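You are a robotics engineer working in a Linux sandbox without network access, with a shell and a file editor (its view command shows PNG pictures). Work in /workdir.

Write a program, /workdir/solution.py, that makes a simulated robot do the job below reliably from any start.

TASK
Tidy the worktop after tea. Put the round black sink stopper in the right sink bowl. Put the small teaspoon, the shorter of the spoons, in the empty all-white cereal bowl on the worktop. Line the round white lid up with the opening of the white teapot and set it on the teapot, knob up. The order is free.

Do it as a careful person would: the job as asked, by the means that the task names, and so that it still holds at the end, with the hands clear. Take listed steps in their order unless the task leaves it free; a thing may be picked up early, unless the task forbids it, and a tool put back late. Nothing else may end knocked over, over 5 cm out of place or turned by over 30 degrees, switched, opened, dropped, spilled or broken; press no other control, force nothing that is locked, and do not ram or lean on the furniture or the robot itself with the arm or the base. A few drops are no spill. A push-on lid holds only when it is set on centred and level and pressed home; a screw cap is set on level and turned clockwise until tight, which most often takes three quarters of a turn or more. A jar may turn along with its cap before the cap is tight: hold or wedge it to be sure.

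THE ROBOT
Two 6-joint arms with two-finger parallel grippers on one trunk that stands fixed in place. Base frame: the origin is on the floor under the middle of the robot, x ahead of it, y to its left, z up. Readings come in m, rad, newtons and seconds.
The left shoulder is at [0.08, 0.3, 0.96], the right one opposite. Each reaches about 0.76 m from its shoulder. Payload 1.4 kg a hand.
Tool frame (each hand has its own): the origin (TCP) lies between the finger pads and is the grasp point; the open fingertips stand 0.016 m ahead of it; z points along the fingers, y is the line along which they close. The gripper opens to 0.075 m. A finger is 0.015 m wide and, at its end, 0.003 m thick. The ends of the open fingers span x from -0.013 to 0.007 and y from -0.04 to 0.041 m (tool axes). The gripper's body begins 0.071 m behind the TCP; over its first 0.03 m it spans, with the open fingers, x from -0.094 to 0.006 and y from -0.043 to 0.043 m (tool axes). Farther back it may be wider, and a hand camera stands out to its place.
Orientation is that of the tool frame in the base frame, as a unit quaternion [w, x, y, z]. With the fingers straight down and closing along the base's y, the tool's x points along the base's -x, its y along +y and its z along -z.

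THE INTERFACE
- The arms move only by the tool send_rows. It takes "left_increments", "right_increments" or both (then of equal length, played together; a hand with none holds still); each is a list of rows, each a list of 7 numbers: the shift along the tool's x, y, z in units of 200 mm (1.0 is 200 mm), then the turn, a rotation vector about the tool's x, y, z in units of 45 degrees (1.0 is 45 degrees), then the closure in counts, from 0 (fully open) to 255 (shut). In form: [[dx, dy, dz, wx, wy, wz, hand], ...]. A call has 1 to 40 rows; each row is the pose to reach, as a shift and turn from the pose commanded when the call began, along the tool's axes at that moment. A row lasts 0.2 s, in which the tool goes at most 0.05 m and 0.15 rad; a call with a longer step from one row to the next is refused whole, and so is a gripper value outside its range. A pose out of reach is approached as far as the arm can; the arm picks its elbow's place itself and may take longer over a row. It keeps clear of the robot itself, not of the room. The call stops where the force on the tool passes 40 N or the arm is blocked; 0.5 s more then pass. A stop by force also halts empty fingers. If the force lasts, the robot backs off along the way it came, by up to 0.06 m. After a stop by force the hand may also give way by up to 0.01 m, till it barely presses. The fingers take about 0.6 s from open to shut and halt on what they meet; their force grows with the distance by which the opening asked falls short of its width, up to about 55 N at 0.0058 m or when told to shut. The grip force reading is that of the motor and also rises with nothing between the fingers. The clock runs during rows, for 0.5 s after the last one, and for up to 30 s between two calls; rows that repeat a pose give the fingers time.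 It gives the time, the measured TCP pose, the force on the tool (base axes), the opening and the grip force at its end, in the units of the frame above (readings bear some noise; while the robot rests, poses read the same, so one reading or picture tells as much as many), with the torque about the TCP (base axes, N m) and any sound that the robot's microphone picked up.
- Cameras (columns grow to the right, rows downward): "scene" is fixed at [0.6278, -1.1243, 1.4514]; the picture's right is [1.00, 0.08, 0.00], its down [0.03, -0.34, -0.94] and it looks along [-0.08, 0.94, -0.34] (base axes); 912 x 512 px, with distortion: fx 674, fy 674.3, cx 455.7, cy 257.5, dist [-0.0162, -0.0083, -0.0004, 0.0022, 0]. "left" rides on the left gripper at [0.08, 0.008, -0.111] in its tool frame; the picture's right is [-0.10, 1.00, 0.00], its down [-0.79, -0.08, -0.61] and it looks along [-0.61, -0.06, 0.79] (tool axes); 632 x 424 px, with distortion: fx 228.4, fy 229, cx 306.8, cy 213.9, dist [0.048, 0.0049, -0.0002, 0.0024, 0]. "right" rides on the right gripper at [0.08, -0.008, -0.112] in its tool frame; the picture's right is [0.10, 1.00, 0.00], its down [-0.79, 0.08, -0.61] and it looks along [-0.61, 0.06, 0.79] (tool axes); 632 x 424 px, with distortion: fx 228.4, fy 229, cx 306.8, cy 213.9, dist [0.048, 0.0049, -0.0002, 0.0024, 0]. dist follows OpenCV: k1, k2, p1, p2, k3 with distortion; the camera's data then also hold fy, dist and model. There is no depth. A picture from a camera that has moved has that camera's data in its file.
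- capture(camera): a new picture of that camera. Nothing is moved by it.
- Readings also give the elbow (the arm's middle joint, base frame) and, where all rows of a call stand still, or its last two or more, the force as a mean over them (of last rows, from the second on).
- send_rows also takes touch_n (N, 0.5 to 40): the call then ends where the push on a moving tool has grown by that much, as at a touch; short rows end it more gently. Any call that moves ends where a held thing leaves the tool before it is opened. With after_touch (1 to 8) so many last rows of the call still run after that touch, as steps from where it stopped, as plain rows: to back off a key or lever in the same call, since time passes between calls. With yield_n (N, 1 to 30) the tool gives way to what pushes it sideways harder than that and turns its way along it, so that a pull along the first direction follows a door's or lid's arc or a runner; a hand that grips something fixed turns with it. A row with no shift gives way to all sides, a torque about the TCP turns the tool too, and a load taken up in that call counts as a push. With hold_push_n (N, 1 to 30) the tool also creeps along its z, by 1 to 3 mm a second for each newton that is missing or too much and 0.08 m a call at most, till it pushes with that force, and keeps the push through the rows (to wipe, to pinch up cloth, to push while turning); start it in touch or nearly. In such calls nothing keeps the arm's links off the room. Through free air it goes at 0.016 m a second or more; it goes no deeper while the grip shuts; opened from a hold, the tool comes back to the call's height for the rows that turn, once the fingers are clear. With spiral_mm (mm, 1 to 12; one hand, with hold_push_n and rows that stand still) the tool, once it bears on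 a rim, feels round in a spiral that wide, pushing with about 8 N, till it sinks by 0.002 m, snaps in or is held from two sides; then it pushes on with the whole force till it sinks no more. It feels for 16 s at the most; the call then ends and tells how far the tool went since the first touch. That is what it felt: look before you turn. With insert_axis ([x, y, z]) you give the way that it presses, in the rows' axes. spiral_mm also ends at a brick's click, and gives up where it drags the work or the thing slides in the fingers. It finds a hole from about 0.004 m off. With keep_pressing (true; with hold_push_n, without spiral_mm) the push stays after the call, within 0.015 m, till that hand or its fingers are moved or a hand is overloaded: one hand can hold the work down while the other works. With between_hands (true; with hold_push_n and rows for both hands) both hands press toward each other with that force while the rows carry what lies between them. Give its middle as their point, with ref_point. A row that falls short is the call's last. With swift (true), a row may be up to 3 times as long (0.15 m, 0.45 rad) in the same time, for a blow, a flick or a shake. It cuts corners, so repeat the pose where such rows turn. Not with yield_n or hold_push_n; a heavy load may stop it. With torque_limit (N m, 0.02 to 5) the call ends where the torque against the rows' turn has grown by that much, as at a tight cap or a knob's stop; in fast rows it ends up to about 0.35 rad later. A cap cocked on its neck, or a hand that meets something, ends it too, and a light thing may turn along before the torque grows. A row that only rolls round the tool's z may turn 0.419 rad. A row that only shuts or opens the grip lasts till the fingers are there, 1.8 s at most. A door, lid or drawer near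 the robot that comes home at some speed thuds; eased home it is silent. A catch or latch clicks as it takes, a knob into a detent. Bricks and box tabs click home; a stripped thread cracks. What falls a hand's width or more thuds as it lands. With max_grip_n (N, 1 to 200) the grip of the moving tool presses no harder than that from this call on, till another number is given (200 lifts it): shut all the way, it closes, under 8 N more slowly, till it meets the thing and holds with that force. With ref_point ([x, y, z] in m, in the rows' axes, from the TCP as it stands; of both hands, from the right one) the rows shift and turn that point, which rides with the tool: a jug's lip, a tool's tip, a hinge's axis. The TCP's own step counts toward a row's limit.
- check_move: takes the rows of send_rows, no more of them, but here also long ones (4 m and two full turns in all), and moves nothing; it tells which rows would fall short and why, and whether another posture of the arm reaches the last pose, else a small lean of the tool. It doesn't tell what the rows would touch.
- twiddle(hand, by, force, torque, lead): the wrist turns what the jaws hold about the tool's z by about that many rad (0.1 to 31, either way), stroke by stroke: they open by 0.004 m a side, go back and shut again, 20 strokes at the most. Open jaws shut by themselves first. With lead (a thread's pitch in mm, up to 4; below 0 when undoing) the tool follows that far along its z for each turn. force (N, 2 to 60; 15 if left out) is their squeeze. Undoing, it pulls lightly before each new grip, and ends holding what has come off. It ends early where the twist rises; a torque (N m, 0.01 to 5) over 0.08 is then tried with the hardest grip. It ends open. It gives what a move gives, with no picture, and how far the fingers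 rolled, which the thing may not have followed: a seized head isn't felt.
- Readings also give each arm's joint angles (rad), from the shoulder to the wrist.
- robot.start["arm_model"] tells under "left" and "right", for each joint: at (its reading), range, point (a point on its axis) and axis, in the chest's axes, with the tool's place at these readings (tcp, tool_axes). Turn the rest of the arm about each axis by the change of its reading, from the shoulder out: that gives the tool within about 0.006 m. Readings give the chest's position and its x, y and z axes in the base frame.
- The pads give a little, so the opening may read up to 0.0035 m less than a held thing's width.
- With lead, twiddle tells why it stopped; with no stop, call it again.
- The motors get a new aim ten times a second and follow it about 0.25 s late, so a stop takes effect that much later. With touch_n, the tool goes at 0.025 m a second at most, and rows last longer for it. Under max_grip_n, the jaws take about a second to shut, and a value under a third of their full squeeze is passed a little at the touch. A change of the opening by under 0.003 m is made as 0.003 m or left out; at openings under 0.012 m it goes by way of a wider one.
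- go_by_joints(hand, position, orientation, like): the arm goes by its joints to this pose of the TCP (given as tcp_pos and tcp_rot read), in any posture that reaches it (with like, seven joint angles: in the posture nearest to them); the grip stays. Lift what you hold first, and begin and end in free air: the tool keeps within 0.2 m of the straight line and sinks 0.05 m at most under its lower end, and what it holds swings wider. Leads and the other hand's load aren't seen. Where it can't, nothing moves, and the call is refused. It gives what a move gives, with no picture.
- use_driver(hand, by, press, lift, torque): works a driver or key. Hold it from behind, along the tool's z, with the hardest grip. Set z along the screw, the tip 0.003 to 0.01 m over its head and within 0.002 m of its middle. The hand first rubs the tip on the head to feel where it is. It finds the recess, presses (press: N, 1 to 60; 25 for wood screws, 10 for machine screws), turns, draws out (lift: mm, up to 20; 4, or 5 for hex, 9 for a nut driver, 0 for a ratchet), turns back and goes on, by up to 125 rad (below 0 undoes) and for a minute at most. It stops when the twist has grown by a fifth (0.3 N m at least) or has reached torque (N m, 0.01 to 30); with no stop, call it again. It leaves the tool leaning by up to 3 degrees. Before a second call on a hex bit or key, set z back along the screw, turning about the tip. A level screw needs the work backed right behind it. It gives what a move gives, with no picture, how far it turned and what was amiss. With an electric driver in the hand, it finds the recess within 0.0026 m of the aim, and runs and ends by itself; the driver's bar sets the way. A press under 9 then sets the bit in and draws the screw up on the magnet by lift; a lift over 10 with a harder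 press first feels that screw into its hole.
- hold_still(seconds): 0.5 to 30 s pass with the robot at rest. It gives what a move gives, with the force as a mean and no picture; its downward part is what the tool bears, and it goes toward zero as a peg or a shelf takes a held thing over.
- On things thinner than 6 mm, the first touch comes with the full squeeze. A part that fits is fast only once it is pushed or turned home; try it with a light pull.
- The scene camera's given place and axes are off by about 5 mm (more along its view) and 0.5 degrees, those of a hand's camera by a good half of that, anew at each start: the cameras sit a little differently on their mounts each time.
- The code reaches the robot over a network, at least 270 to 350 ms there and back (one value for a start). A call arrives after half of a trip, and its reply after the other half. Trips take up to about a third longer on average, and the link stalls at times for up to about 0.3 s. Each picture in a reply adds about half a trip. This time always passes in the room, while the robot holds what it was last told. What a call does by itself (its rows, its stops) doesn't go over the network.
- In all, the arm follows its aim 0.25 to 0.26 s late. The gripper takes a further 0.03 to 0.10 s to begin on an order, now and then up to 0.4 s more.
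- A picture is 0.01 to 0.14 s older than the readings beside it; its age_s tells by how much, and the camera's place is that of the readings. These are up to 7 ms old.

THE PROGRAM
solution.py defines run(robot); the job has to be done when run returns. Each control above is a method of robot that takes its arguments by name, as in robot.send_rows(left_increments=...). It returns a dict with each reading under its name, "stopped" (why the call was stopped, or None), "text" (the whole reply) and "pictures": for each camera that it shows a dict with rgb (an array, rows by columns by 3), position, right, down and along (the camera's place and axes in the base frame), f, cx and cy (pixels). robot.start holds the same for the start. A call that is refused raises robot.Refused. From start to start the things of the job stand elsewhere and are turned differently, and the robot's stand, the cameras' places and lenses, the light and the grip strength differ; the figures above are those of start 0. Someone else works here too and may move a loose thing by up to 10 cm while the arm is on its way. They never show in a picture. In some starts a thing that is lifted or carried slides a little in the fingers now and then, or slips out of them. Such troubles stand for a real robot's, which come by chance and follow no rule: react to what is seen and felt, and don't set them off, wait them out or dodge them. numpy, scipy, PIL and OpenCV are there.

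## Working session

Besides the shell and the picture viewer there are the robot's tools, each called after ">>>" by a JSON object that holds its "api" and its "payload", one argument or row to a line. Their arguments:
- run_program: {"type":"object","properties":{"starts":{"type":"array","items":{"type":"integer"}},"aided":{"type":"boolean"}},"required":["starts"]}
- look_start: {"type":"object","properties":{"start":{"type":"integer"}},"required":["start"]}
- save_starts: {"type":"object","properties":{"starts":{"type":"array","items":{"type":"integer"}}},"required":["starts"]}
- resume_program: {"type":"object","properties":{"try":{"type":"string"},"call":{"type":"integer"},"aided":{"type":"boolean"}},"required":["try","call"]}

Start 0 reads:
clock: 0.0
left_tcp_pos: [0.3056, 0.3001, 0.8853]
left_tcp_rot: [0.0, 0.005, 1.0, 0.003]
left_contact_force: [-0.6, -0.2, -0.2]
left_wrist_torque: [-0.01, -0.03, 0.01]
left_gripper_width: 0.075
left_grasp_force: 0.1
left_joint angles: [0.005, 0.138, 0.0, 2.065, 0.939, 1.578, -0.005]
left_elbow: [0.116, 0.2998, 1.222]
right_tcp_pos: [0.3062, -0.2981, 0.884]
right_tcp_rot: [0.002, -0.003, 1.0, 0.003]
right_contact_force: [1.2, 0.5, 0.0]
right_wrist_torque: [0.04, -0.01, 0.01]
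right_gripper_width: 0.075
right_grasp_force: 0.0
right_joint angles: [0.005, 0.138, 0.0, 2.066, 0.934, 1.566, -0.002]
right_elbow: [0.1158, -0.3, 1.2209]
chest position: [0.0001, -0.0001, 0.96]
chest axes: [[1.0, 0.0, 0.0], [0.0, 1.0, 0.0], [0.0, 0.0, 1.0]]
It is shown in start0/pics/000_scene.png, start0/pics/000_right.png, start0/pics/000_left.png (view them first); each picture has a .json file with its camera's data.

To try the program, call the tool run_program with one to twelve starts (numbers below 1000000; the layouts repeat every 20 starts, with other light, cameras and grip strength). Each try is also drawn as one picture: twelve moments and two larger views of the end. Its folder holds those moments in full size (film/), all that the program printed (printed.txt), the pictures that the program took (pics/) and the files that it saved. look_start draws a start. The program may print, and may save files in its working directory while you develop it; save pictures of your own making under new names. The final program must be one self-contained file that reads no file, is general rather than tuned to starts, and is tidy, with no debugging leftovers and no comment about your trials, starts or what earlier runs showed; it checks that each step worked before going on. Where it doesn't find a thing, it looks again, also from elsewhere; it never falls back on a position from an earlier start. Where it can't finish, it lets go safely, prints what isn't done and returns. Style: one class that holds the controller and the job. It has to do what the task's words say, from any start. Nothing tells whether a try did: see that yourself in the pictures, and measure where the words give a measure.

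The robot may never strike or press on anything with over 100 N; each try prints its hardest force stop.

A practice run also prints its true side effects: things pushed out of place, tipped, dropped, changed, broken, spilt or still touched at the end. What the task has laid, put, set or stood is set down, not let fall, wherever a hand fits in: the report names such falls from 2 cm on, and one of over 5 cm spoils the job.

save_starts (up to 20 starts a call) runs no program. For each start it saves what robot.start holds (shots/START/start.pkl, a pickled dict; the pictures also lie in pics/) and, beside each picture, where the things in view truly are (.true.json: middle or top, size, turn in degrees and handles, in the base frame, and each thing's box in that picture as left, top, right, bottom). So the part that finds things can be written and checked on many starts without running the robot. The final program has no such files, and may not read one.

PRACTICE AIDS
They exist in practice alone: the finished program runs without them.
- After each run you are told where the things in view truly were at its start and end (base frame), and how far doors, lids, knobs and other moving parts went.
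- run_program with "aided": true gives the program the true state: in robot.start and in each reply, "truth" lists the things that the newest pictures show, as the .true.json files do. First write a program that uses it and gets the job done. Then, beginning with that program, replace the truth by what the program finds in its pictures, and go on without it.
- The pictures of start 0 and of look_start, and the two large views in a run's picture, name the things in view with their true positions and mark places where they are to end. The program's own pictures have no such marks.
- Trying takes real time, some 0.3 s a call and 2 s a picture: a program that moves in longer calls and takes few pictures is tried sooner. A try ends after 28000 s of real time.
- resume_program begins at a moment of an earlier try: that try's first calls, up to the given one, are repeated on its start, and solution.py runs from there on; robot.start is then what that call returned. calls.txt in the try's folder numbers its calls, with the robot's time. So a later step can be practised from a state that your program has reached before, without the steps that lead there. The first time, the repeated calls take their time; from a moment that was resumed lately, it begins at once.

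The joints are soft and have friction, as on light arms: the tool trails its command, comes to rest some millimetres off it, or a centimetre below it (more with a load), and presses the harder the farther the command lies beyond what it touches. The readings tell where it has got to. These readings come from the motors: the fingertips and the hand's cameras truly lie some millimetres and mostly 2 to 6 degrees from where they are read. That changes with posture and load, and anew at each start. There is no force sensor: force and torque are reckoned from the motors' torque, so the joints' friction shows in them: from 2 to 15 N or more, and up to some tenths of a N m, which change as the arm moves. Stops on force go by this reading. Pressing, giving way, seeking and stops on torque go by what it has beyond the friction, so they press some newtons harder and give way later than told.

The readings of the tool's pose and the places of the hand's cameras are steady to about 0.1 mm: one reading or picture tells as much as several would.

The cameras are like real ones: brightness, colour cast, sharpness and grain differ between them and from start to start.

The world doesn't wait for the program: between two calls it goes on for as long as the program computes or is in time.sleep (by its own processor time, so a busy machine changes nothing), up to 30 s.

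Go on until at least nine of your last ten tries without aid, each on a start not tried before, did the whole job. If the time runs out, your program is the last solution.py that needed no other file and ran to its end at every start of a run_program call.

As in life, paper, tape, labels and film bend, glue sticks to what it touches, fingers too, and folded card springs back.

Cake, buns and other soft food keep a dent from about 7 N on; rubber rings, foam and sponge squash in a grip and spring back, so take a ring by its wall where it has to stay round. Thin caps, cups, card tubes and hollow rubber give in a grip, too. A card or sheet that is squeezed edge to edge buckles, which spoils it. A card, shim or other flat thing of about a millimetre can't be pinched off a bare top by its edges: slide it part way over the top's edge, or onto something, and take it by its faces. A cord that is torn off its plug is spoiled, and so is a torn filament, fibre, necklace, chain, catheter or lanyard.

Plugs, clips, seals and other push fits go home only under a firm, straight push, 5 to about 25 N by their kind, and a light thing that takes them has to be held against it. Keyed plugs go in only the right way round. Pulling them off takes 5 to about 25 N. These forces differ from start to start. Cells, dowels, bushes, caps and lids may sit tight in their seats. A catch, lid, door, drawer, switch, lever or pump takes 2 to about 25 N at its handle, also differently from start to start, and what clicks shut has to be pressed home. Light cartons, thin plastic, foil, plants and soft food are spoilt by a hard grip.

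```bash
cd /workdir; ls -laR . | head -50; cat start0/pics/*.json; nproc; free -g; python3 -c "import cv2, scipy, numpy; print(cv2.__version__, scipy.__version__, numpy.__version__)"; pip list 2>/dev/null
```

```text
.:
total 16
drwxr-xr-x  4 agent agent 4096 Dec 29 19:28 .
drwxr-xr-x 22 root  root  4096 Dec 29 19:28 ..
drwxr-xr-x  2 agent agent 4096 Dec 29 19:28 pics
drwxr-xr-x  3 agent agent 4096 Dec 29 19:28 start0

./pics:
total 8
drwxr-xr-x 2 agent agent 4096 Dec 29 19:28 .
drwxr-xr-x 4 agent agent 4096 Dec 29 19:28 ..

./start0:
total 12
drwxr-xr-x 3 agent agent 4096 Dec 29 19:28 .
drwxr-xr-x 4 agent agent 4096 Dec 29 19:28 ..
drwxr-xr-x 2 agent agent 4096 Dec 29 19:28 pics

./start0/pics:
total 1372
drwxr-xr-x 2 agent agent   4096 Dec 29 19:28 .
drwxr-xr-x 3 agent agent   4096 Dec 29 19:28 ..
-rw-r--r-- 1 agent agent    273 Jan  1  1970 000_left.json
-rw-r--r-- 1 agent agent 288054 Jan  1  1970 000_left.png
-rw-r--r-- 1 agent agent    274 Jan  1  1970 000_right.json
-rw-r--r-- 1 agent agent 388315 Jan  1  1970 000_right.png
-rw-r--r-- 1 agent agent    278 Jan  1  1970 000_scene.json
-rw-r--r-- 1 agent agent 704007 Jan  1  1970 000_scene.png
{"position": [0.2253, 0.3077, 0.9966], "right": [0.1086, 0.994, 0.0073], "down": [0.7848, -0.0903, 0.6132], "along": [0.6102, -0.0608, -0.79], "f": 228.4, "cx": 306.8, "cy": 213.9, "fy": 229.0, "dist": [0.048, 0.0049, -0.0002, 0.0024, 0], "model": "radial", "age_s": 0.074}{"position": [0.2255, -0.3063, 0.996], "right": [-0.1033, 0.9946, 0.004], "down": [0.7835, 0.0788, 0.6163], "along": [0.6127, 0.0668, -0.7874], "f": 228.4, "cx": 306.8, "cy": 213.9, "fy": 229.0, "dist": [0.048, 0.0049, -0.0002, 0.0024, 0], "model": "radial", "age_s": 0.087}{"position": [0.6278, -1.1243, 1.4514], "right": [0.9968, 0.0805, 0.0], "down": [0.0273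, -0.3382, -0.9407], "along": [-0.0757, 0.9376, -0.3393], "f": 674.0, "cx": 455.7, "cy": 257.5, "fy": 674.3, "dist": [-0.0162, -0.0083, -0.0004, 0.0022, 0], "model": "radial", "age_s": 0.098}2
               total        used        free      shared  buff/cache   available
Mem:               3           0           3           0           0           3
Swap:              0           0           0
4.12.0 1.16.1 2.3.5
```

View /workdir/start0/pics/000_scene.png

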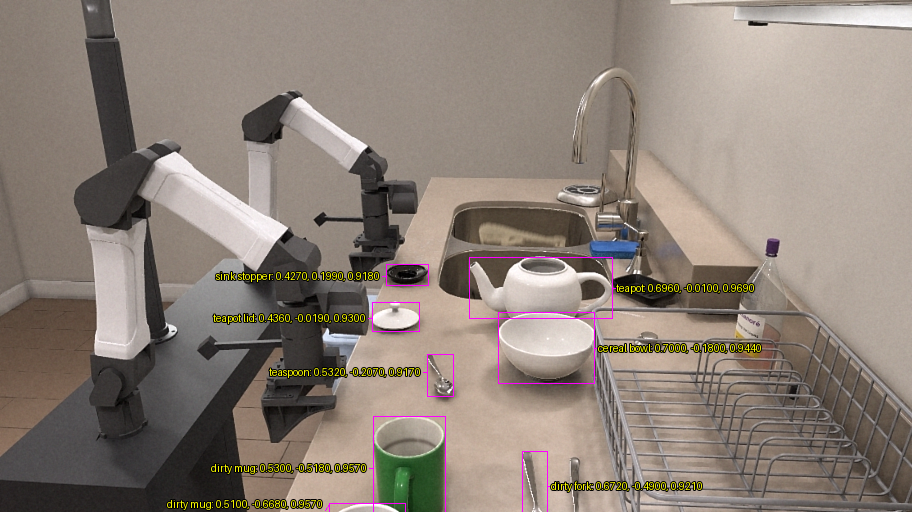

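View /workdir/start0/pics/000_right.png

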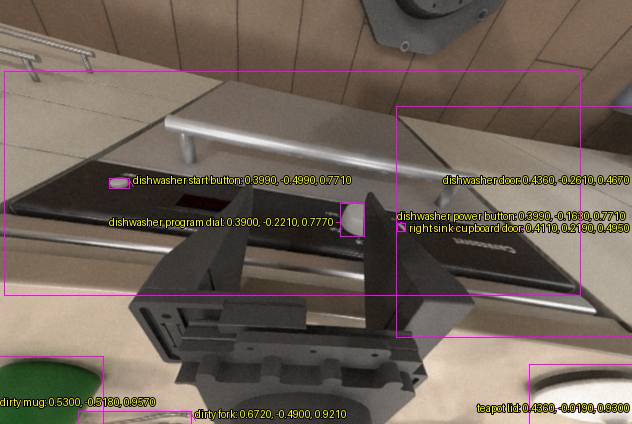

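View /workdir/start0/pics/000_left.png

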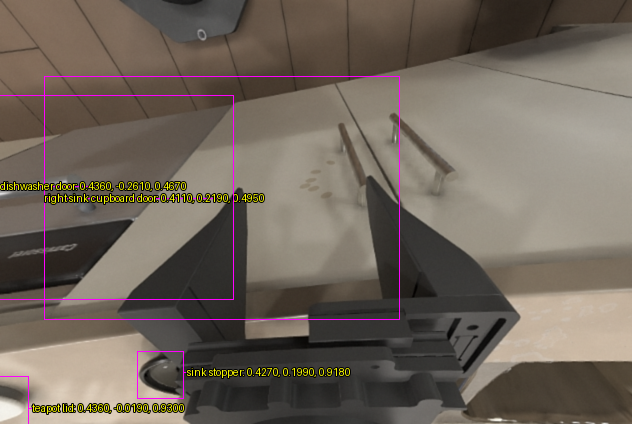

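>>> {"api": "save_starts", "payload": {
  "starts": [0,1,2,3,4,5,6,7,8,9,10,11,12,13,14,15,16,17,18,19]
}}

```text
shots/0: start.pkl, pics/000_scene.true.json, pics/000_right.true.json, pics/000_left.true.json
shots/1: start.pkl, pics/000_scene.true.json, pics/000_right.true.json, pics/000_left.true.json
shots/2: start.pkl, pics/000_scene.true.json, pics/000_right.true.json, pics/000_left.true.json
shots/3: start.pkl, pics/000_scene.true.json, pics/000_right.true.json, pics/000_left.true.json
shots/4: start.pkl, pics/000_scene.true.json, pics/000_right.true.json, pics/000_left.true.json
shots/5: start.pkl, pics/000_scene.true.json, pics/000_right.true.json, pics/000_left.true.json
shots/6: start.pkl, pics/000_scene.true.json, pics/000_right.true.json, pics/000_left.true.json
shots/7: start.pkl, pics/000_scene.true.json, pics/000_right.true.json, pics/000_left.true.json
shots/8: start.pkl, pics/000_scene.true.json, pics/000_right.true.json, pics/000_left.true.json
shots/9: start.pkl, pics/000_scene.true.json, pics/000_right.true.json, pics/000_left.true.json
shots/10: start.pkl, pics/000_scene.true.json, pics/000_right.true.json, pics/000_left.true.json
shots/11: start.pkl, pics/000_scene.true.json, pics/000_right.true.json, pics/000_left.true.json
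shots/12: start.pkl, pics/000_scene.true.json, pics/000_right.true.json, pics/000_left.true.json
shots/13: start.pkl, pics/000_scene.true.json, pics/000_right.true.json, pics/000_left.true.json
shots/14: start.pkl, pics/000_scene.true.json, pics/000_right.true.json, pics/000_left.true.json
shots/15: start.pkl, pics/000_scene.true.json, pics/000_right.true.json, pics/000_left.true.json
shots/16: start.pkl, pics/000_scene.true.json, pics/000_right.true.json, pics/000_left.true.json
shots/17: start.pkl, pics/000_scene.true.json, pics/000_right.true.json, pics/000_left.true.json
shots/18: start.pkl, pics/000_scene.true.json, pics/000_right.true.json, pics/000_left.true.json
shots/19: start.pkl, pics/000_scene.true.json, pics/000_right.true.json, pics/000_left.true.json
```

```bash
cd /workdir; ls -R shots/0; cat shots/0/pics/000_scene.true.json; echo; cat shots/0/pics/000_right.true.json; echo; python3 -c "
import pickle
d=pickle.load(open('shots/0/start.pkl','rb'))
for k,v in d.items():
    if k=='pictures':
        for c,p in v.items(): print(c,{a:(b if a!='rgb' else b.shape) for a,b in p.items()})
    else: print(k,':',v)
"; python3 --version; python3 -c "import torch" ; python3 -c "import sklearn"; python3 -c "import matplotlib"; which gcc g++ cc
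```

```text
shots/0:
pics
start.pkl

shots/0/pics:
000_left.json
000_left.png
000_left.true.json
000_right.json
000_right.png
000_right.true.json
000_scene.json
000_scene.png
000_scene.true.json
{"time_s": 0.0, "things": [{"name": "sink stopper", "centre": [0.427, 0.199, 0.918], "size": [0.089, 0.089, 0.017], "yaw": 68.0, "tilt": 0, "foot_top_z": [0.91, 0.927], "box": [386, 264, 428, 285]}, {"name": "teaspoon", "centre": [0.532, -0.207, 0.917], "size": [0.14, 0.029, 0.014], "yaw": -73.0, "tilt": 0, "foot_top_z": [0.91, 0.924], "handles": [[0.526, -0.188, 0.917]], "box": [427, 354, 453, 396]}, {"name": "cereal bowl", "centre": [0.7, -0.18, 0.944], "size": [0.15, 0.148, 0.068], "yaw": -90.0, "tilt": 0, "foot_top_z": [0.91, 0.978], "box": [498, 312, 594, 383]}, {"name": "teapot lid", "centre": [0.436, -0.019, 0.93], "size": [0.086, 0.086, 0.04], "yaw": -46.0, "tilt": 0, "foot_top_z": [0.91, 0.95], "handles": [[0.436, -0.019, 0.946]], "box": [372, 302, 419, 331]}, {"name": "teapot", "centre": [0.696, -0.01, 0.969], "size": [0.253, 0.14, 0.119], "yaw": 0.0, "tilt": 0, "foot_top_z": [0.91, 1.029], "handles": [[0.817, -0.01, 0.978]], "box": [469, 257, 612, 318]}, {"name": "dishwasher program dial", "centre": [0.39, -0.221, 0.777], "handles": [[0.387, -0.221, 0.777]], "moves": "turns", "axis": [1.0, 0.0, 0.0], "pivot": [0.401, -0.221, 0.777], "now": 0.0, "shut_open": [0.0, 240.0]}, {"name": "dishwasher power button", "centre": [0.399, -0.163, 0.771], "handles": [[0.397, -0.163, 0.771]], "moves": "slides", "axis": [1.0, 0.0, 0.0], "now": -0.0, "shut_open": [0.0, 0.002]}, {"name": "dishwasher start button", "centre": [0.399, -0.499, 0.771], "handles": [[0.397, -0.499, 0.771]], "moves": "slides", "axis": [1.0, 0.0, 0.0], "now": -0.0, "shut_open": [0.0, 0.002]}, {"name": "dirty mug",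 "centre": [0.53, -0.518, 0.957], "size": [0.116, 0.078, 0.095], "yaw": -90.0, "tilt": 0, "foot_top_z": [0.91, 1.005], "handles": [[0.53, -0.572, 0.965]], "box": [373, 416, 445, 519]}, {"name": "right sink cupboard door", "centre": [0.411, 0.219, 0.495], "handles": [[0.368, 0.354, 0.695]], "moves": "turns", "axis": [0.0, 0.0, 1.0], "pivot": [0.403, 0.044, 0.0], "now": 0.0, "shut_open": [0.0, 100.0]}, {"name": "dirty mug", "centre": [0.51, -0.668, 0.957], "size": [0.116, 0.078, 0.095], "yaw": -90.0, "tilt": 0, "foot_top_z": [0.91, 1.005], "handles": [[0.51, -0.722, 0.965]], "box": [329, 503, 405, 519]}, {"name": "dirty fork", "centre": [0.672, -0.49, 0.921], "size": [0.195, 0.025, 0.022], "yaw": -86.0, "tilt": 0, "foot_top_z": [0.91, 0.932], "handles": [[0.67, -0.463, 0.917]], "box": [522, 451, 547, 519]}, {"name": "dishwasher door", "centre": [0.436, -0.261, 0.467], "handles": [[0.355, -0.261, 0.685]], "moves": "turns", "axis": [0.0, -1.0, 0.0], "pivot": [0.432, -0.261, 0.108], "now": -0.0, "shut_open": [0.0, 88.0]}]}
{"time_s": 0.0, "things": [{"name": "sink stopper", "centre": [0.427, 0.199, 0.918], "size": [0.089, 0.089, 0.017], "yaw": 68.0, "tilt": 0, "foot_top_z": [0.91, 0.927]}, {"name": "teaspoon", "centre": [0.532, -0.207, 0.917], "size": [0.14, 0.029, 0.014], "yaw": -73.0, "tilt": 0, "foot_top_z": [0.91, 0.924], "handles": [[0.526, -0.188, 0.917]]}, {"name": "cereal bowl", "centre": [0.7, -0.18, 0.944], "size": [0.15, 0.148, 0.068], "yaw": -90.0, "tilt": 0, "foot_top_z": [0.91, 0.978]}, {"name": "teapot lid", "centre": [0.436, -0.019, 0.93], "size": [0.086, 0.086, 0.04], "yaw": -46.0, "tilt": 0, "foot_top_z": [0.91, 0.95], "handles": [[0.436, -0.019, 0.946]], "box": [529, 364, 666, 453]}, {"name": "teapot", "centre": [0.696, -0.01, 0.969], "size": [0.253, 0.14,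 0.119], "yaw": 0.0, "tilt": 0, "foot_top_z": [0.91, 1.029], "handles": [[0.817, -0.01, 0.978]]}, {"name": "dishwasher program dial", "centre": [0.39, -0.221, 0.777], "handles": [[0.387, -0.221, 0.777]], "moves": "turns", "axis": [1.0, 0.0, 0.0], "pivot": [0.401, -0.221, 0.777], "now": 0.0, "shut_open": [0.0, 240.0], "box": [340, 203, 364, 236]}, {"name": "dishwasher power button", "centre": [0.399, -0.163, 0.771], "handles": [[0.397, -0.163, 0.771]], "moves": "slides", "axis": [1.0, 0.0, 0.0], "now": -0.0, "shut_open": [0.0, 0.002], "box": [397, 223, 405, 231]}, {"name": "dishwasher start button", "centre": [0.399, -0.499, 0.771], "handles": [[0.397, -0.499, 0.771]], "moves": "slides", "axis": [1.0, 0.0, 0.0], "now": -0.0, "shut_open": [0.0, 0.002], "box": [109, 178, 129, 188]}, {"name": "dirty mug", "centre": [0.53, -0.518, 0.957], "size": [0.116, 0.078, 0.095], "yaw": -90.0, "tilt": 0, "foot_top_z": [0.91, 1.005], "handles": [[0.53, -0.572, 0.965]], "box": [-46, 356, 103, 450]}, {"name": "right sink cupboard door", "centre": [0.411, 0.219, 0.495], "handles": [[0.368, 0.354, 0.695]], "moves": "turns", "axis": [0.0, 0.0, 1.0], "pivot": [0.403, 0.044, 0.0], "now": 0.0, "shut_open": [0.0, 100.0], "box": [396, 106, 653, 337]}, {"name": "dirty mug", "centre": [0.51, -0.668, 0.957], "size": [0.116, 0.078, 0.095], "yaw": -90.0, "tilt": 0, "foot_top_z": [0.91, 1.005], "handles": [[0.51, -0.722, 0.965]]}, {"name": "dirty fork", "centre": [0.672, -0.49, 0.921], "size": [0.195, 0.025, 0.022], "yaw": -86.0, "tilt": 0, "foot_top_z": [0.91, 0.932], "handles": [[0.67, -0.463, 0.917]], "box": [78, 411, 191, 429]}, {"name": "dishwasher door", "centre": [0.436, -0.261, 0.467], "handles": [[0.355, -0.261, 0.685]], "moves": "turns", "axis": [0.0, -1.0, 0.0], "pivot": [0.432, -0.261, 0.108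], "now": -0.0, "shut_open": [0.0, 88.0], "box": [4, 71, 580, 295]}]}
stopped : None
text : clock: 0.0
left_tcp_pos: [0.3056, 0.3001, 0.8853]
left_tcp_rot: [0.0, 0.005, 1.0, 0.003]
left_contact_force: [-0.6, -0.2, -0.2]
left_wrist_torque: [-0.01, -0.03, 0.01]
left_gripper_width: 0.075
left_grasp_force: 0.1
left_joint angles: [0.005, 0.138, 0.0, 2.065, 0.939, 1.578, -0.005]
left_elbow: [0.116, 0.2998, 1.222]
right_tcp_pos: [0.3062, -0.2981, 0.884]
right_tcp_rot: [0.002, -0.003, 1.0, 0.003]
right_contact_force: [1.2, 0.5, 0.0]
right_wrist_torque: [0.04, -0.01, 0.01]
right_gripper_width: 0.075
right_grasp_force: 0.0
right_joint angles: [0.005, 0.138, 0.0, 2.066, 0.934, 1.566, -0.002]
right_elbow: [0.1158, -0.3, 1.2209]
chest position: [0.0001, -0.0001, 0.96]
chest axes: [[1.0, 0.0, 0.0], [0.0, 1.0, 0.0], [0.0, 0.0, 1.0]]
clock : 0.0
left_tcp_pos : [0.3056, 0.3001, 0.8853]
left_tcp_rot : [0.0, 0.005, 1.0, 0.003]
left_contact_force : [-0.6, -0.2, -0.2]
left_wrist_torque : [-0.01, -0.03, 0.01]
left_gripper_width : 0.075
left_grasp_force : 0.1
left_joint angles : [0.005, 0.138, 0.0, 2.065, 0.939, 1.578, -0.005]
left_elbow : [0.116, 0.2998, 1.222]
right_tcp_pos : [0.3062, -0.2981, 0.884]
right_tcp_rot : [0.002, -0.003, 1.0, 0.003]
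right_contact_force : [1.2, 0.5, 0.0]
right_wrist_torque : [0.04, -0.01, 0.01]
right_gripper_width : 0.075
right_grasp_force : 0.0
right_joint angles : [0.005, 0.138, 0.0, 2.066, 0.934, 1.566, -0.002]
right_elbow : [0.1158, -0.3, 1.2209]
chest position : [0.0001, -0.0001, 0.96]
chest axes : [[1.0, 0.0, 0.0], [0.0, 1.0, 0.0], [0.0, 0.0, 1.0]]
scene {'position': array([ 0.6278, -1.1243,  1.4514]), 'right': array([0.9968, 0.0805, 0.    ]), 'down': array([ 0.0273, -0.3382, -0.9407]), 'along': array([-0.0757,  0.9376, -0.3393]), 'f': 674.0, 'cx': 455.7, 'cy': 257.5, 'fy': 674.3, 'dist': array([-0.0162, -0.0083, -0.0004,  0.0022,  0.    ]), 'model': 'radial', 'age_s': 0.098, 'rgb': (512, 912, 3)}
right {'position': array([ 0.2255, -0.3063,  0.996 ]), 'right': array([-0.1033,  0.9946,  0.004 ]), 'down': array([0.7835, 0.0788, 0.6163]), 'along': array([ 0.6127,  0.0668, -0.7874]), 'f': 228.4, 'cx': 306.8, 'cy': 213.9, 'fy': 229.0, 'dist': array([ 0.048 ,  0.0049, -0.0002,  0.0024,  0.    ]), 'model': 'radial', 'age_s': 0.087, 'rgb': (424, 632, 3)}
left {'position': array([0.2253, 0.3077, 0.9966]), 'right': array([0.1086, 0.994 , 0.0073]), 'down': array([ 0.7848, -0.0903,  0.6132]), 'along': array([ 0.6102, -0.0608, -0.79  ]), 'f': 228.4, 'cx': 306.8, 'cy': 213.9, 'fy': 229.0, 'dist': array([ 0.048 ,  0.0049, -0.0002,  0.0024,  0.    ]), 'model': 'radial', 'age_s': 0.074, 'rgb': (424, 632, 3)}
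arm_model : {'left': {'at': [0.00576, 0.13736, 0.0, 2.06403, 0.93951, 1.57813, -0.00489], 'range': [[-2.58309, 3.01942], [-1.53589, 2.05949], [0.0, 0.0], [0.03491, 3.05433], [-1.53589, 1.53589], [0.03491, 3.10669], [-2.05949, 2.05949]], 'point': [[0.06, 0.3, -0.0409], [0.08, 0.2999, 0.0], [0.08, 0.2999, 0.0], [0.1162, 0.2997, 0.2615], [0.3494, 0.2983, 0.1655], [0.389, 0.2981, 0.0915], [0.3495, 0.2986, 0.0562]], 'axis': [[0.0, 0.0, -1.0], [0.0057, 1.0, 0.0], [0.0, 0.0, 0.0], [0.0057, 1.0, 0.0], [0.0057, 1.0, 0.0], [1.0, -0.0057, 0.0007], [-0.0007, -0.0073, 1.0]], 'slides': [False, False, False, False, False, False, False], 'tcp': [0.3056, 0.3, -0.0748], 'tool_axes': [[-0.9999, 0.0106, -0.0007], [0.0106, 0.9999, 0.0073], [0.0007, 0.0073, -1.0]]}, 'right': {'at': [0.00471, 0.1384, 0.0, 2.06647, 0.93305, 1.56608, -0.0014], 'range': [[-2.58309, 3.01942], [-1.53589, 2.05949], [0.0, 0.0], [0.03491, 3.05433], [-1.53589, 1.53589], [0.03491, 3.10669], [-2.05949, 2.05949]], 'point': [[0.06, -0.3, -0.0409], [0.08, -0.2999, 0.0], [0.08, -0.2999, 0.0], [0.1164, -0.2997, 0.2615], [0.3493, -0.2986, 0.1647], [0.3891, -0.2985, 0.0908], [0.3497, -0.2985, 0.0554]], 'axis': [[0.0, 0.0, 1.0], [-0.0047, 1.0, 0.0], [0.0, 0.0, 0.0], [-0.0047, 1.0, 0.0], [-0.0047, 1.0, 0.0], [-1.0, -0.0047, -0.0037], [0.0036, 0.0047, -1.0]], 'slides': [False, False, False, False, False, False, False], 'tcp': [0.3062, -0.2981, -0.0758], 'tool_axes': [[-1.0, -0.0061, -0.0037], [-0.0061, 1.0, 0.0047], [0.0036, 0.0047, -1.0]]}}
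Python 3.13.15Traceback (most recent call last):
  File "<string>", line 1, in <module>
    import torch
ModuleNotFoundError: No module named 'torch'
Traceback (most recent call last):
  File "<string>", line 1, in <module>
    import sklearn
ModuleNotFoundError: No module named 'sklearn'
Traceback (most recent call last):
  File "<string>", line 1, in <module>
    import matplotlib
ModuleNotFoundError: No module named 'matplotlib'
which: no gcc in (/usr/local/sbin:/usr/local/bin:/usr/sbin:/usr/bin:/sbin:/bin)
which: no g++ in (/usr/local/sbin:/usr/local/bin:/usr/sbin:/usr/bin:/sbin:/bin)
which: no cc in (/usr/local/sbin:/usr/local/bin:/usr/sbin:/usr/bin:/sbin:/bin)
```

```bash
cd /workdir; mkdir -p dev; cat > dev/sheet.py <<'E'
import pickle, json, numpy as np, cv2
for g in range(5):
    ims=[]
    for s in range(g*4,g*4+4):
        d=pickle.load(open(f'shots/{s}/start.pkl','rb'))
        im=d['pictures']['scene']['rgb'][:,:,::-1].copy()
        cv2.putText(im,str(s),(10,30),0,1,(0,255,255),2)
        ims.append(im)
    cv2.imwrite(f'dev/sheet{g}.png',np.vstack([np.hstack(ims[:2]),np.hstack(ims[2:])]))
for s in range(20):
    d=pickle.load(open(f'shots/{s}/start.pkl','rb'))
    t=json.load(open(f'shots/{s}/pics/000_scene.true.json'))['things']
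    p=d['pictures']['scene']
    print(s,'cam',p['position'],p['along'],p['f'],p['rgb'].shape,'L',d['left_tcp_pos'],'R',d['right_tcp_pos'],d['chest position'])
    for x in t:
        if 'size' in x or 'sink' in x['name']: print('    ',x['name'],x['centre'],x.get('size'),x.get('yaw'),x.get('tilt'),x.get('foot_top_z'))
E
python3 dev/sheet.py
```

```text
0 cam [ 0.6278 -1.1243  1.4514] [-0.0757  0.9376 -0.3393] 674.0 (512, 912, 3) L [0.3056, 0.3001, 0.8853] R [0.3062, -0.2981, 0.884] [0.0001, -0.0001, 0.96]
     sink stopper [0.427, 0.199, 0.918] [0.089, 0.089, 0.017] 68.0 0 [0.91, 0.927]
     teaspoon [0.532, -0.207, 0.917] [0.14, 0.029, 0.014] -73.0 0 [0.91, 0.924]
     cereal bowl [0.7, -0.18, 0.944] [0.15, 0.148, 0.068] -90.0 0 [0.91, 0.978]
     teapot lid [0.436, -0.019, 0.93] [0.086, 0.086, 0.04] -46.0 0 [0.91, 0.95]
     teapot [0.696, -0.01, 0.969] [0.253, 0.14, 0.119] 0.0 0 [0.91, 1.029]
     dirty mug [0.53, -0.518, 0.957] [0.116, 0.078, 0.095] -90.0 0 [0.91, 1.005]
     right sink cupboard door [0.411, 0.219, 0.495] None None None None
     dirty mug [0.51, -0.668, 0.957] [0.116, 0.078, 0.095] -90.0 0 [0.91, 1.005]
     dirty fork [0.672, -0.49, 0.921] [0.195, 0.025, 0.022] -86.0 0 [0.91, 0.932]
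1 cam [0.4667 0.8847 1.2103] [-0.0736 -0.9653 -0.2507] 545.3 (512, 912, 3) L [0.3084, 0.3007, 1.0333] R [0.2364, -0.4637, 1.035] [0.0002, 0.0002, 0.9602]
     sink stopper [0.387, 0.188, 0.918] [0.089, 0.089, 0.017] 49.0 0 [0.91, 0.927]
     teaspoon [0.398, -0.267, 0.917] [0.14, 0.029, 0.014] 45.0 0 [0.91, 0.924]
     cereal bowl [0.583, -0.292, 0.944] [0.15, 0.148, 0.068] -44.0 0 [0.91, 0.978]
     teapot lid [0.417, -0.08, 0.93] [0.086, 0.086, 0.04] 56.0 0 [0.91, 0.95]
     teapot [0.646, -0.06, 0.969] [0.253, 0.14, 0.119] 0.0 0 [0.91, 1.029]
     dirty mug [0.48, -0.568, 0.957] [0.116, 0.078, 0.095] -90.0 0 [0.91, 1.005]
     dirty mug [0.46, -0.718, 0.957] [0.116, 0.078, 0.095] -90.0 0 [0.91, 1.005]
2 cam [ 0.4939 -0.8827  1.2911] [ 0.0648  0.9557 -0.287 ] 601.3 (512, 912, 3) L [0.3069, 0.2997, 0.8848] R [0.3062, -0.3016, 0.8845] [0.0001, -0.0001, 0.9601]
     sink stopper [0.432, 0.053, 0.918] [0.089, 0.089, 0.017] -115.0 0 [0.91, 0.927]
     teaspoon [0.53, -0.291, 0.917] [0.14, 0.029, 0.014] 86.0 0 [0.91, 0.924]
     cereal bowl [0.7, -0.28, 0.944] [0.15, 0.148, 0.068] -90.0 0 [0.91, 0.978]
     teapot lid [0.424, -0.09, 0.93] [0.086, 0.086, 0.04] 57.0 0 [0.91, 0.95]
     teapot [0.709, -0.091, 0.969] [0.253, 0.14, 0.119] -177.0 0 [0.91, 1.029]
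     dirty mug [0.53, -0.618, 0.957] [0.116, 0.078, 0.095] -90.0 0 [0.91, 1.005]
     left sink cupboard door [0.411, 0.473, 0.495] None None None None
     right sink cupboard door [0.411, 0.119, 0.495] None None None None
3 cam [ 0.6631 -1.32    1.2674] [-0.0961  0.9859 -0.1372] 674.0 (512, 912, 3) L [0.3062, 0.3006, 1.0331] R [0.2382, -0.4619, 1.0341] [0.0001, -0.0, 0.9601]
     sink stopper [0.367, 0.234, 0.918] [0.089, 0.089, 0.017] 175.0 0 [0.91, 0.927]
     teaspoon [0.428, -0.215, 0.917] [0.14, 0.029, 0.014] -113.0 0 [0.91, 0.924]
     cereal bowl [0.586, -0.308, 0.944] [0.15, 0.148, 0.068] -143.0 0 [0.91, 0.978]
     teapot lid [0.408, 0.067, 0.93] [0.086, 0.086, 0.04] -133.0 0 [0.91, 0.95]
     teapot [0.709, -0.071, 0.969] [0.253, 0.14, 0.119] -2.0 0 [0.91, 1.029]
     dirty mug [0.48, -0.568, 0.957] [0.116, 0.078, 0.095] -90.0 0 [0.91, 1.005]
     dirty mug [0.46, -0.718, 0.957] [0.116, 0.078, 0.095] -90.0 0 [0.91, 1.005]
     dirty fork [0.622, -0.54, 0.921] [0.195, 0.025, 0.022] -86.0 0 [0.91, 0.932]
4 cam [0.9213 1.1499 1.4723] [-0.3541 -0.8503 -0.3893] 674.0 (512, 912, 3) L [0.3068, 0.3006, 0.8845] R [0.3079, -0.2981, 0.8838] [0.0001, -0.0, 0.96]
     sink stopper [0.444, 0.302, 0.918] [0.089, 0.089, 0.017] 108.0 0 [0.91, 0.927]
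     teaspoon [0.432, -0.146, 0.917] [0.14, 0.029, 0.014] 127.0 0 [0.91, 0.924]
     cereal bowl [0.614, -0.223, 0.944] [0.15, 0.148, 0.068] -94.0 0 [0.91, 0.978]
     teapot lid [0.451, 0.028, 0.93] [0.086, 0.086, 0.04] -98.0 0 [0.91, 0.95]
     teapot [0.696, -0.01, 0.969] [0.253, 0.14, 0.119] 0.0 0 [0.91, 1.029]
     dirty mug [0.53, -0.518, 0.957] [0.116, 0.078, 0.095] -90.0 0 [0.91, 1.005]
     right sink cupboard door [0.411, 0.219, 0.495] None None None None
     dirty mug [0.51, -0.668, 0.957] [0.116, 0.078, 0.095] -90.0 0 [0.91, 1.005]
5 cam [0.6292 0.959  1.3386] [-0.0825 -0.9331 -0.35  ] 575.9 (512, 912, 3) L [0.3189, 0.5428, 0.8875] R [0.3068, -0.3021, 0.8847] [0.0, -0.0, 0.9602]
     sink stopper [0.437, 0.317, 0.918] [0.089, 0.089, 0.017] 91.0 0 [0.91, 0.927]
     teaspoon [0.448, -0.159, 0.917] [0.14, 0.029, 0.014] -9.0 0 [0.91, 0.924]
     cereal bowl [0.622, -0.221, 0.944] [0.15, 0.148, 0.068] -100.0 0 [0.91, 0.978]
     teapot lid [0.416, -0.055, 0.93] [0.086, 0.086, 0.04] 91.0 0 [0.91, 0.95]
     teapot [0.696, -0.01, 0.969] [0.253, 0.14, 0.119] 0.0 0 [0.91, 1.029]
     dirty mug [0.53, -0.518, 0.957] [0.116, 0.078, 0.095] -90.0 0 [0.91, 1.005]
     left sink cupboard door [0.411, 0.573, 0.495] None None None None
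     dirty mug [0.51, -0.668, 0.957] [0.116, 0.078, 0.095] -90.0 0 [0.91, 1.005]
     dirty fork [0.672, -0.49, 0.921] [0.195, 0.025, 0.022] -86.0 0 [0.91, 0.932]
6 cam [0.6778 0.8522 1.3398] [-0.1058 -0.9226 -0.371 ] 541.7 (512, 912, 3) L [0.3041, 0.3, 0.8869] R [0.3072, -0.3003, 0.8847] [0.0, -0.0, 0.96]
     sink stopper [0.479, 0.287, 0.918] [0.089, 0.089, 0.017] 57.0 0 [0.91, 0.927]
     teaspoon [0.472, -0.263, 0.917] [0.14, 0.029, 0.014] -74.0 0 [0.91, 0.924]
     cereal bowl [0.689, -0.246, 0.944] [0.15, 0.148, 0.068] 85.0 0 [0.91, 0.978]
     teapot lid [0.526, 0.014, 0.93] [0.086, 0.086, 0.04] 163.0 0 [0.91, 0.95]
     teapot [0.739, -0.027, 0.969] [0.253, 0.14, 0.119] -12.0 0 [0.91, 1.029]
     dirty mug [0.58, -0.568, 0.957] [0.116, 0.078, 0.095] -90.0 0 [0.91, 1.005]
     right sink cupboard door [0.461, 0.169, 0.495] None None None None
7 cam [0.8112 0.8509 1.3273] [-0.2635 -0.8737 -0.409 ] 475.0 (512, 912, 3) L [0.3068, 0.3002, 0.8856] R [0.3076, -0.302, 0.8847] [-0.0, 0.0001, 0.96]
     sink stopper [0.428, 0.187, 0.918] [0.089, 0.089, 0.017] -79.0 0 [0.91, 0.927]Traceback (most recent call last):
  File "/workdir/dev/sheet.py", line 16, in <module>
    if 'size' in x or 'sink' in x['name']: print('    ',x['name'],x['centre'],x.get('size'),x.get('yaw'),x.get('tilt'),x.get('foot_top_z'))
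                                                                  ~^^^^^^^^^^
KeyError: 'centre'
```

```bash
cd /workdir; cat > dev/list.py <<'E'
import pickle, json, numpy as np, cv2
for s in range(20):
    d=pickle.load(open(f'shots/{s}/start.pkl','rb'))
    t=json.load(open(f'shots/{s}/pics/000_scene.true.json'))['things']
    p=d['pictures']['scene']
    print(s,'cam',p['position'],p['f'],'L',d['left_tcp_pos'],'R',d['right_tcp_pos'], 'hf', d['pictures']['left']['f'],d['pictures']['left']['rgb'].shape)
    o=[]
    for x in t:
        if 'centre' not in x: o.append(str(x)); continue
        if 'dishwasher' in x['name'] and 'door' not in x['name']: continue
        o.append(f"{x['name'].replace('sink ','').replace('cupboard ','').replace('dirty ','')} {x['centre'][0]},{x['centre'][1]} {x.get('yaw','')}")
    print('   ',' | '.join(o))
E
python3 dev/list.py
```

```text
0 cam [ 0.6278 -1.1243  1.4514] 674.0 L [0.3056, 0.3001, 0.8853] R [0.3062, -0.2981, 0.884] hf 228.4 (424, 632, 3)
    stopper 0.427,0.199 68.0 | teaspoon 0.532,-0.207 -73.0 | cereal bowl 0.7,-0.18 -90.0 | teapot lid 0.436,-0.019 -46.0 | teapot 0.696,-0.01 0.0 | mug 0.53,-0.518 -90.0 | right door 0.411,0.219  | mug 0.51,-0.668 -90.0 | fork 0.672,-0.49 -86.0 | dishwasher door 0.436,-0.261 
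1 cam [0.4667 0.8847 1.2103] 545.3 L [0.3084, 0.3007, 1.0333] R [0.2364, -0.4637, 1.035] hf 228.4 (424, 632, 3)
    stopper 0.387,0.188 49.0 | teaspoon 0.398,-0.267 45.0 | cereal bowl 0.583,-0.292 -44.0 | teapot lid 0.417,-0.08 56.0 | teapot 0.646,-0.06 0.0 | mug 0.48,-0.568 -90.0 | mug 0.46,-0.718 -90.0
2 cam [ 0.4939 -0.8827  1.2911] 601.3 L [0.3069, 0.2997, 0.8848] R [0.3062, -0.3016, 0.8845] hf 228.4 (424, 632, 3)
    stopper 0.432,0.053 -115.0 | teaspoon 0.53,-0.291 86.0 | cereal bowl 0.7,-0.28 -90.0 | teapot lid 0.424,-0.09 57.0 | teapot 0.709,-0.091 -177.0 | mug 0.53,-0.618 -90.0 | left door 0.411,0.473  | dishwasher door 0.436,-0.361  | right door 0.411,0.119 
3 cam [ 0.6631 -1.32    1.2674] 674.0 L [0.3062, 0.3006, 1.0331] R [0.2382, -0.4619, 1.0341] hf 228.4 (424, 632, 3)
    stopper 0.367,0.234 175.0 | teaspoon 0.428,-0.215 -113.0 | cereal bowl 0.586,-0.308 -143.0 | teapot lid 0.408,0.067 -133.0 | teapot 0.709,-0.071 -2.0 | mug 0.48,-0.568 -90.0 | mug 0.46,-0.718 -90.0 | fork 0.622,-0.54 -86.0
4 cam [0.9213 1.1499 1.4723] 674.0 L [0.3068, 0.3006, 0.8845] R [0.3079, -0.2981, 0.8838] hf 228.4 (424, 632, 3)
    stopper 0.444,0.302 108.0 | teaspoon 0.432,-0.146 127.0 | cereal bowl 0.614,-0.223 -94.0 | teapot lid 0.451,0.028 -98.0 | teapot 0.696,-0.01 0.0 | mug 0.53,-0.518 -90.0 | right door 0.411,0.219  | mug 0.51,-0.668 -90.0 | dishwasher door 0.436,-0.261 
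5 cam [0.6292 0.959  1.3386] 575.9 L [0.3189, 0.5428, 0.8875] R [0.3068, -0.3021, 0.8847] hf 228.4 (424, 632, 3)
    stopper 0.437,0.317 91.0 | teaspoon 0.448,-0.159 -9.0 | cereal bowl 0.622,-0.221 -100.0 | teapot lid 0.416,-0.055 91.0 | teapot 0.696,-0.01 0.0 | mug 0.53,-0.518 -90.0 | left door 0.411,0.573  | mug 0.51,-0.668 -90.0 | fork 0.672,-0.49 -86.0 | dishwasher door 0.436,-0.261 
6 cam [0.6778 0.8522 1.3398] 541.7 L [0.3041, 0.3, 0.8869] R [0.3072, -0.3003, 0.8847] hf 228.4 (424, 632, 3)
    stopper 0.479,0.287 57.0 | teaspoon 0.472,-0.263 -74.0 | cereal bowl 0.689,-0.246 85.0 | teapot lid 0.526,0.014 163.0 | teapot 0.739,-0.027 -12.0 | mug 0.58,-0.568 -90.0 | right door 0.461,0.169 
7 cam [0.8112 0.8509 1.3273] 475.0 L [0.3068, 0.3002, 0.8856] R [0.3076, -0.302, 0.8847] hf 228.4 (424, 632, 3)
    stopper 0.428,0.187 -79.0 | {'name': 'right sink bowl', 'top': [0.675, 0.277, 0.686], 'size': [0.257, 0.267], 'yaw': -90.0} | teaspoon 0.487,-0.265 -145.0 | cereal bowl 0.657,-0.191 5.0 | teapot lid 0.429,-0.001 54.0 | teapot 0.688,0.022 9.0 | mug 0.53,-0.518 -90.0 | mug 0.51,-0.668 -90.0 | right door 0.411,0.219  | fork 0.672,-0.49 -86.0 | dishwasher door 0.436,-0.261 
8 cam [0.628  0.9036 1.3195] 545.7 L [0.3082, 0.3002, 0.8854] R [0.3065, -0.3001, 0.8846] hf 228.4 (424, 632, 3)
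    stopper 0.431,0.184 134.0 | teaspoon 0.515,-0.164 -92.0 | cereal bowl 0.66,-0.201 94.0 | teapot lid 0.457,-0.025 9.0 | teapot 0.696,-0.01 0.0 | mug 0.53,-0.518 -90.0 | right door 0.411,0.219  | mug 0.51,-0.668 -90.0 | fork 0.672,-0.49 -86.0 | dishwasher door 0.436,-0.261 
9 cam [0.49   0.8253 1.2614] 542.0 L [0.306, 0.3018, 1.0325] R [0.2366, -0.4629, 1.0342] hf 228.4 (424, 632, 3)
    stopper 0.368,0.083 -172.0 | teaspoon 0.393,-0.267 -166.0 | cereal bowl 0.585,-0.313 -59.0 | teapot lid 0.368,-0.164 89.0 | teapot 0.642,-0.069 -5.0 | mug 0.48,-0.618 -90.0 | mug 0.46,-0.768 -90.0 | fork 0.622,-0.59 -86.0 | white bowl 0.537,0.515 -90.0
10 cam [0.8171 0.8342 1.2746] 509.8 L [0.3059, 0.2986, 0.8853] R [0.3082, -0.2984, 0.885] hf 228.4 (424, 632, 3)
    stopper 0.421,0.276 -163.0 | teaspoon 0.452,-0.228 -119.0 | cereal bowl 0.646,-0.27 82.0 | teapot lid 0.445,-0.005 -161.0 | teapot 0.739,-0.061 176.0 | mug 0.53,-0.568 -90.0 | right door 0.411,0.169  | dishwasher door 0.436,-0.311 
11 cam [0.5102 0.9565 1.1983] 674.0 L [0.2702, 0.464, 0.8864] R [0.3068, -0.298, 0.8843] hf 228.4 (424, 632, 3)
    stopper 0.418,0.281 -171.0 | teaspoon 0.468,-0.281 -159.0 | cereal bowl 0.65,-0.262 82.0 | teapot lid 0.448,-0.039 -86.0 | teapot 0.696,-0.06 0.0 | mug 0.53,-0.568 -90.0 | left door 0.411,0.523  | dishwasher door 0.436,-0.311 
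12 cam [0.694  0.8803 1.3989] 457.9 L [0.3065, 0.2999, 1.0329] R [0.2398, -0.4636, 1.0344] hf 228.4 (424, 632, 3)
    stopper 0.394,0.309 5.0 | {'name': 'right sink bowl', 'top': [0.625, 0.327, 0.686], 'size': [0.257, 0.267], 'yaw': -90.0} | teaspoon 0.365,-0.156 -121.0 | cereal bowl 0.602,-0.216 -171.0 | teapot lid 0.403,0.096 45.0 | teapot 0.646,0.04 0.0 | mug 0.48,-0.468 -90.0 | mug 0.46,-0.618 -90.0 | fork 0.622,-0.44 -86.0 | spoon 0.668,-0.445 -95.0
13 cam [0.8446 1.1696 1.4896] 674.0 L [0.3064, 0.3024, 0.8853] R [0.306, -0.3017, 0.8843] hf 228.4 (424, 632, 3)
    stopper 0.423,0.233 -65.0 | teaspoon 0.457,-0.192 5.0 | cereal bowl 0.658,-0.172 177.0 | teapot lid 0.421,0.069 87.0 | teapot 0.696,-0.01 0.0 | mug 0.53,-0.518 -90.0 | right door 0.411,0.219  | mug 0.51,-0.668 -90.0 | fork 0.672,-0.49 -86.0 | dishwasher door 0.436,-0.261 
14 cam [0.7305 0.8919 1.2871] 531.8 L [0.3054, 0.3001, 0.8849] R [0.3066, -0.3001, 0.8844] hf 228.4 (424, 632, 3)
    stopper 0.416,0.218 5.0 | teaspoon 0.464,-0.22 -51.0 | cereal bowl 0.619,-0.203 -82.0 | teapot lid 0.446,-0.07 -172.0 | teapot 0.676,0.013 165.0 | mug 0.53,-0.518 -90.0 | right door 0.411,0.219  | mug 0.51,-0.668 -90.0 | fork 0.672,-0.49 -86.0 | dishwasher door 0.436,-0.261 
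15 cam [0.5877 0.8836 1.2283] 552.8 L [0.3084, 0.3004, 0.8857] R [0.3077, -0.302, 0.8845] hf 228.4 (424, 632, 3)
    stopper 0.425,0.155 -174.0 | teaspoon 0.431,-0.216 -151.0 | cereal bowl 0.621,-0.285 -59.0 | teapot lid 0.462,-0.09 -27.0 | teapot 0.708,-0.083 179.0 | mug 0.53,-0.568 -90.0 | right door 0.411,0.169  | dishwasher door 0.436,-0.311 
16 cam [0.4384 0.9384 1.1639] 674.0 L [0.3053, 0.298, 1.0328] R [0.2366, -0.4628, 1.0347] hf 228.4 (424, 632, 3)
    stopper 0.402,0.206 6.0 | teaspoon 0.401,-0.193 -101.0 | cereal bowl 0.571,-0.219 8.0 | teapot lid 0.444,0.018 162.0 | teapot 0.644,-0.01 175.0 | mug 0.48,-0.518 -90.0 | mug 0.46,-0.668 -90.0
17 cam [0.4376 0.8813 1.2434] 593.4 L [0.3066, 0.3004, 0.8858] R [0.3068, -0.2985, 0.8849] hf 228.4 (424, 632, 3)
    stopper 0.493,0.148 -4.0 | teaspoon 0.524,-0.227 89.0 | cereal bowl 0.679,-0.255 79.0 | teapot lid 0.464,-0.042 -176.0 | teapot 0.696,-0.044 158.0 | mug 0.58,-0.568 -90.0 | right door 0.461,0.169 
18 cam [0.7618 0.7524 1.3613] 472.1 L [0.3064, 0.2984, 0.8854] R [0.3066, -0.3026, 0.8846] hf 228.4 (424, 632, 3)
    stopper 0.426,0.192 -125.0 | {'name': 'right sink bowl', 'top': [0.675, 0.177, 0.686], 'size': [0.257, 0.267], 'yaw': -90.0} | teaspoon 0.465,-0.26 -66.0 | cereal bowl 0.642,-0.324 105.0 | teapot lid 0.43,-0.037 77.0 | teapot 0.678,-0.08 171.0 | mug 0.53,-0.618 -90.0 | left door 0.411,0.473  | dishwasher door 0.436,-0.361  | right door 0.411,0.119 
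19 cam [0.8571 0.9347 1.3002] 543.4 L [0.3077, 0.5546, 0.8873] R [0.3073, -0.3024, 0.8848] hf 228.4 (424, 632, 3)
    stopper 0.436,0.284 -36.0 | teaspoon 0.506,-0.172 172.0 | cereal bowl 0.7,-0.18 -90.0 | teapot lid 0.451,0.085 111.0 | teapot 0.701,0.033 178.0 | mug 0.53,-0.518 -90.0 | left door 0.411,0.573  | mug 0.51,-0.668 -90.0 | fork 0.672,-0.49 -86.0 | dishwasher door 0.436,-0.261 
```

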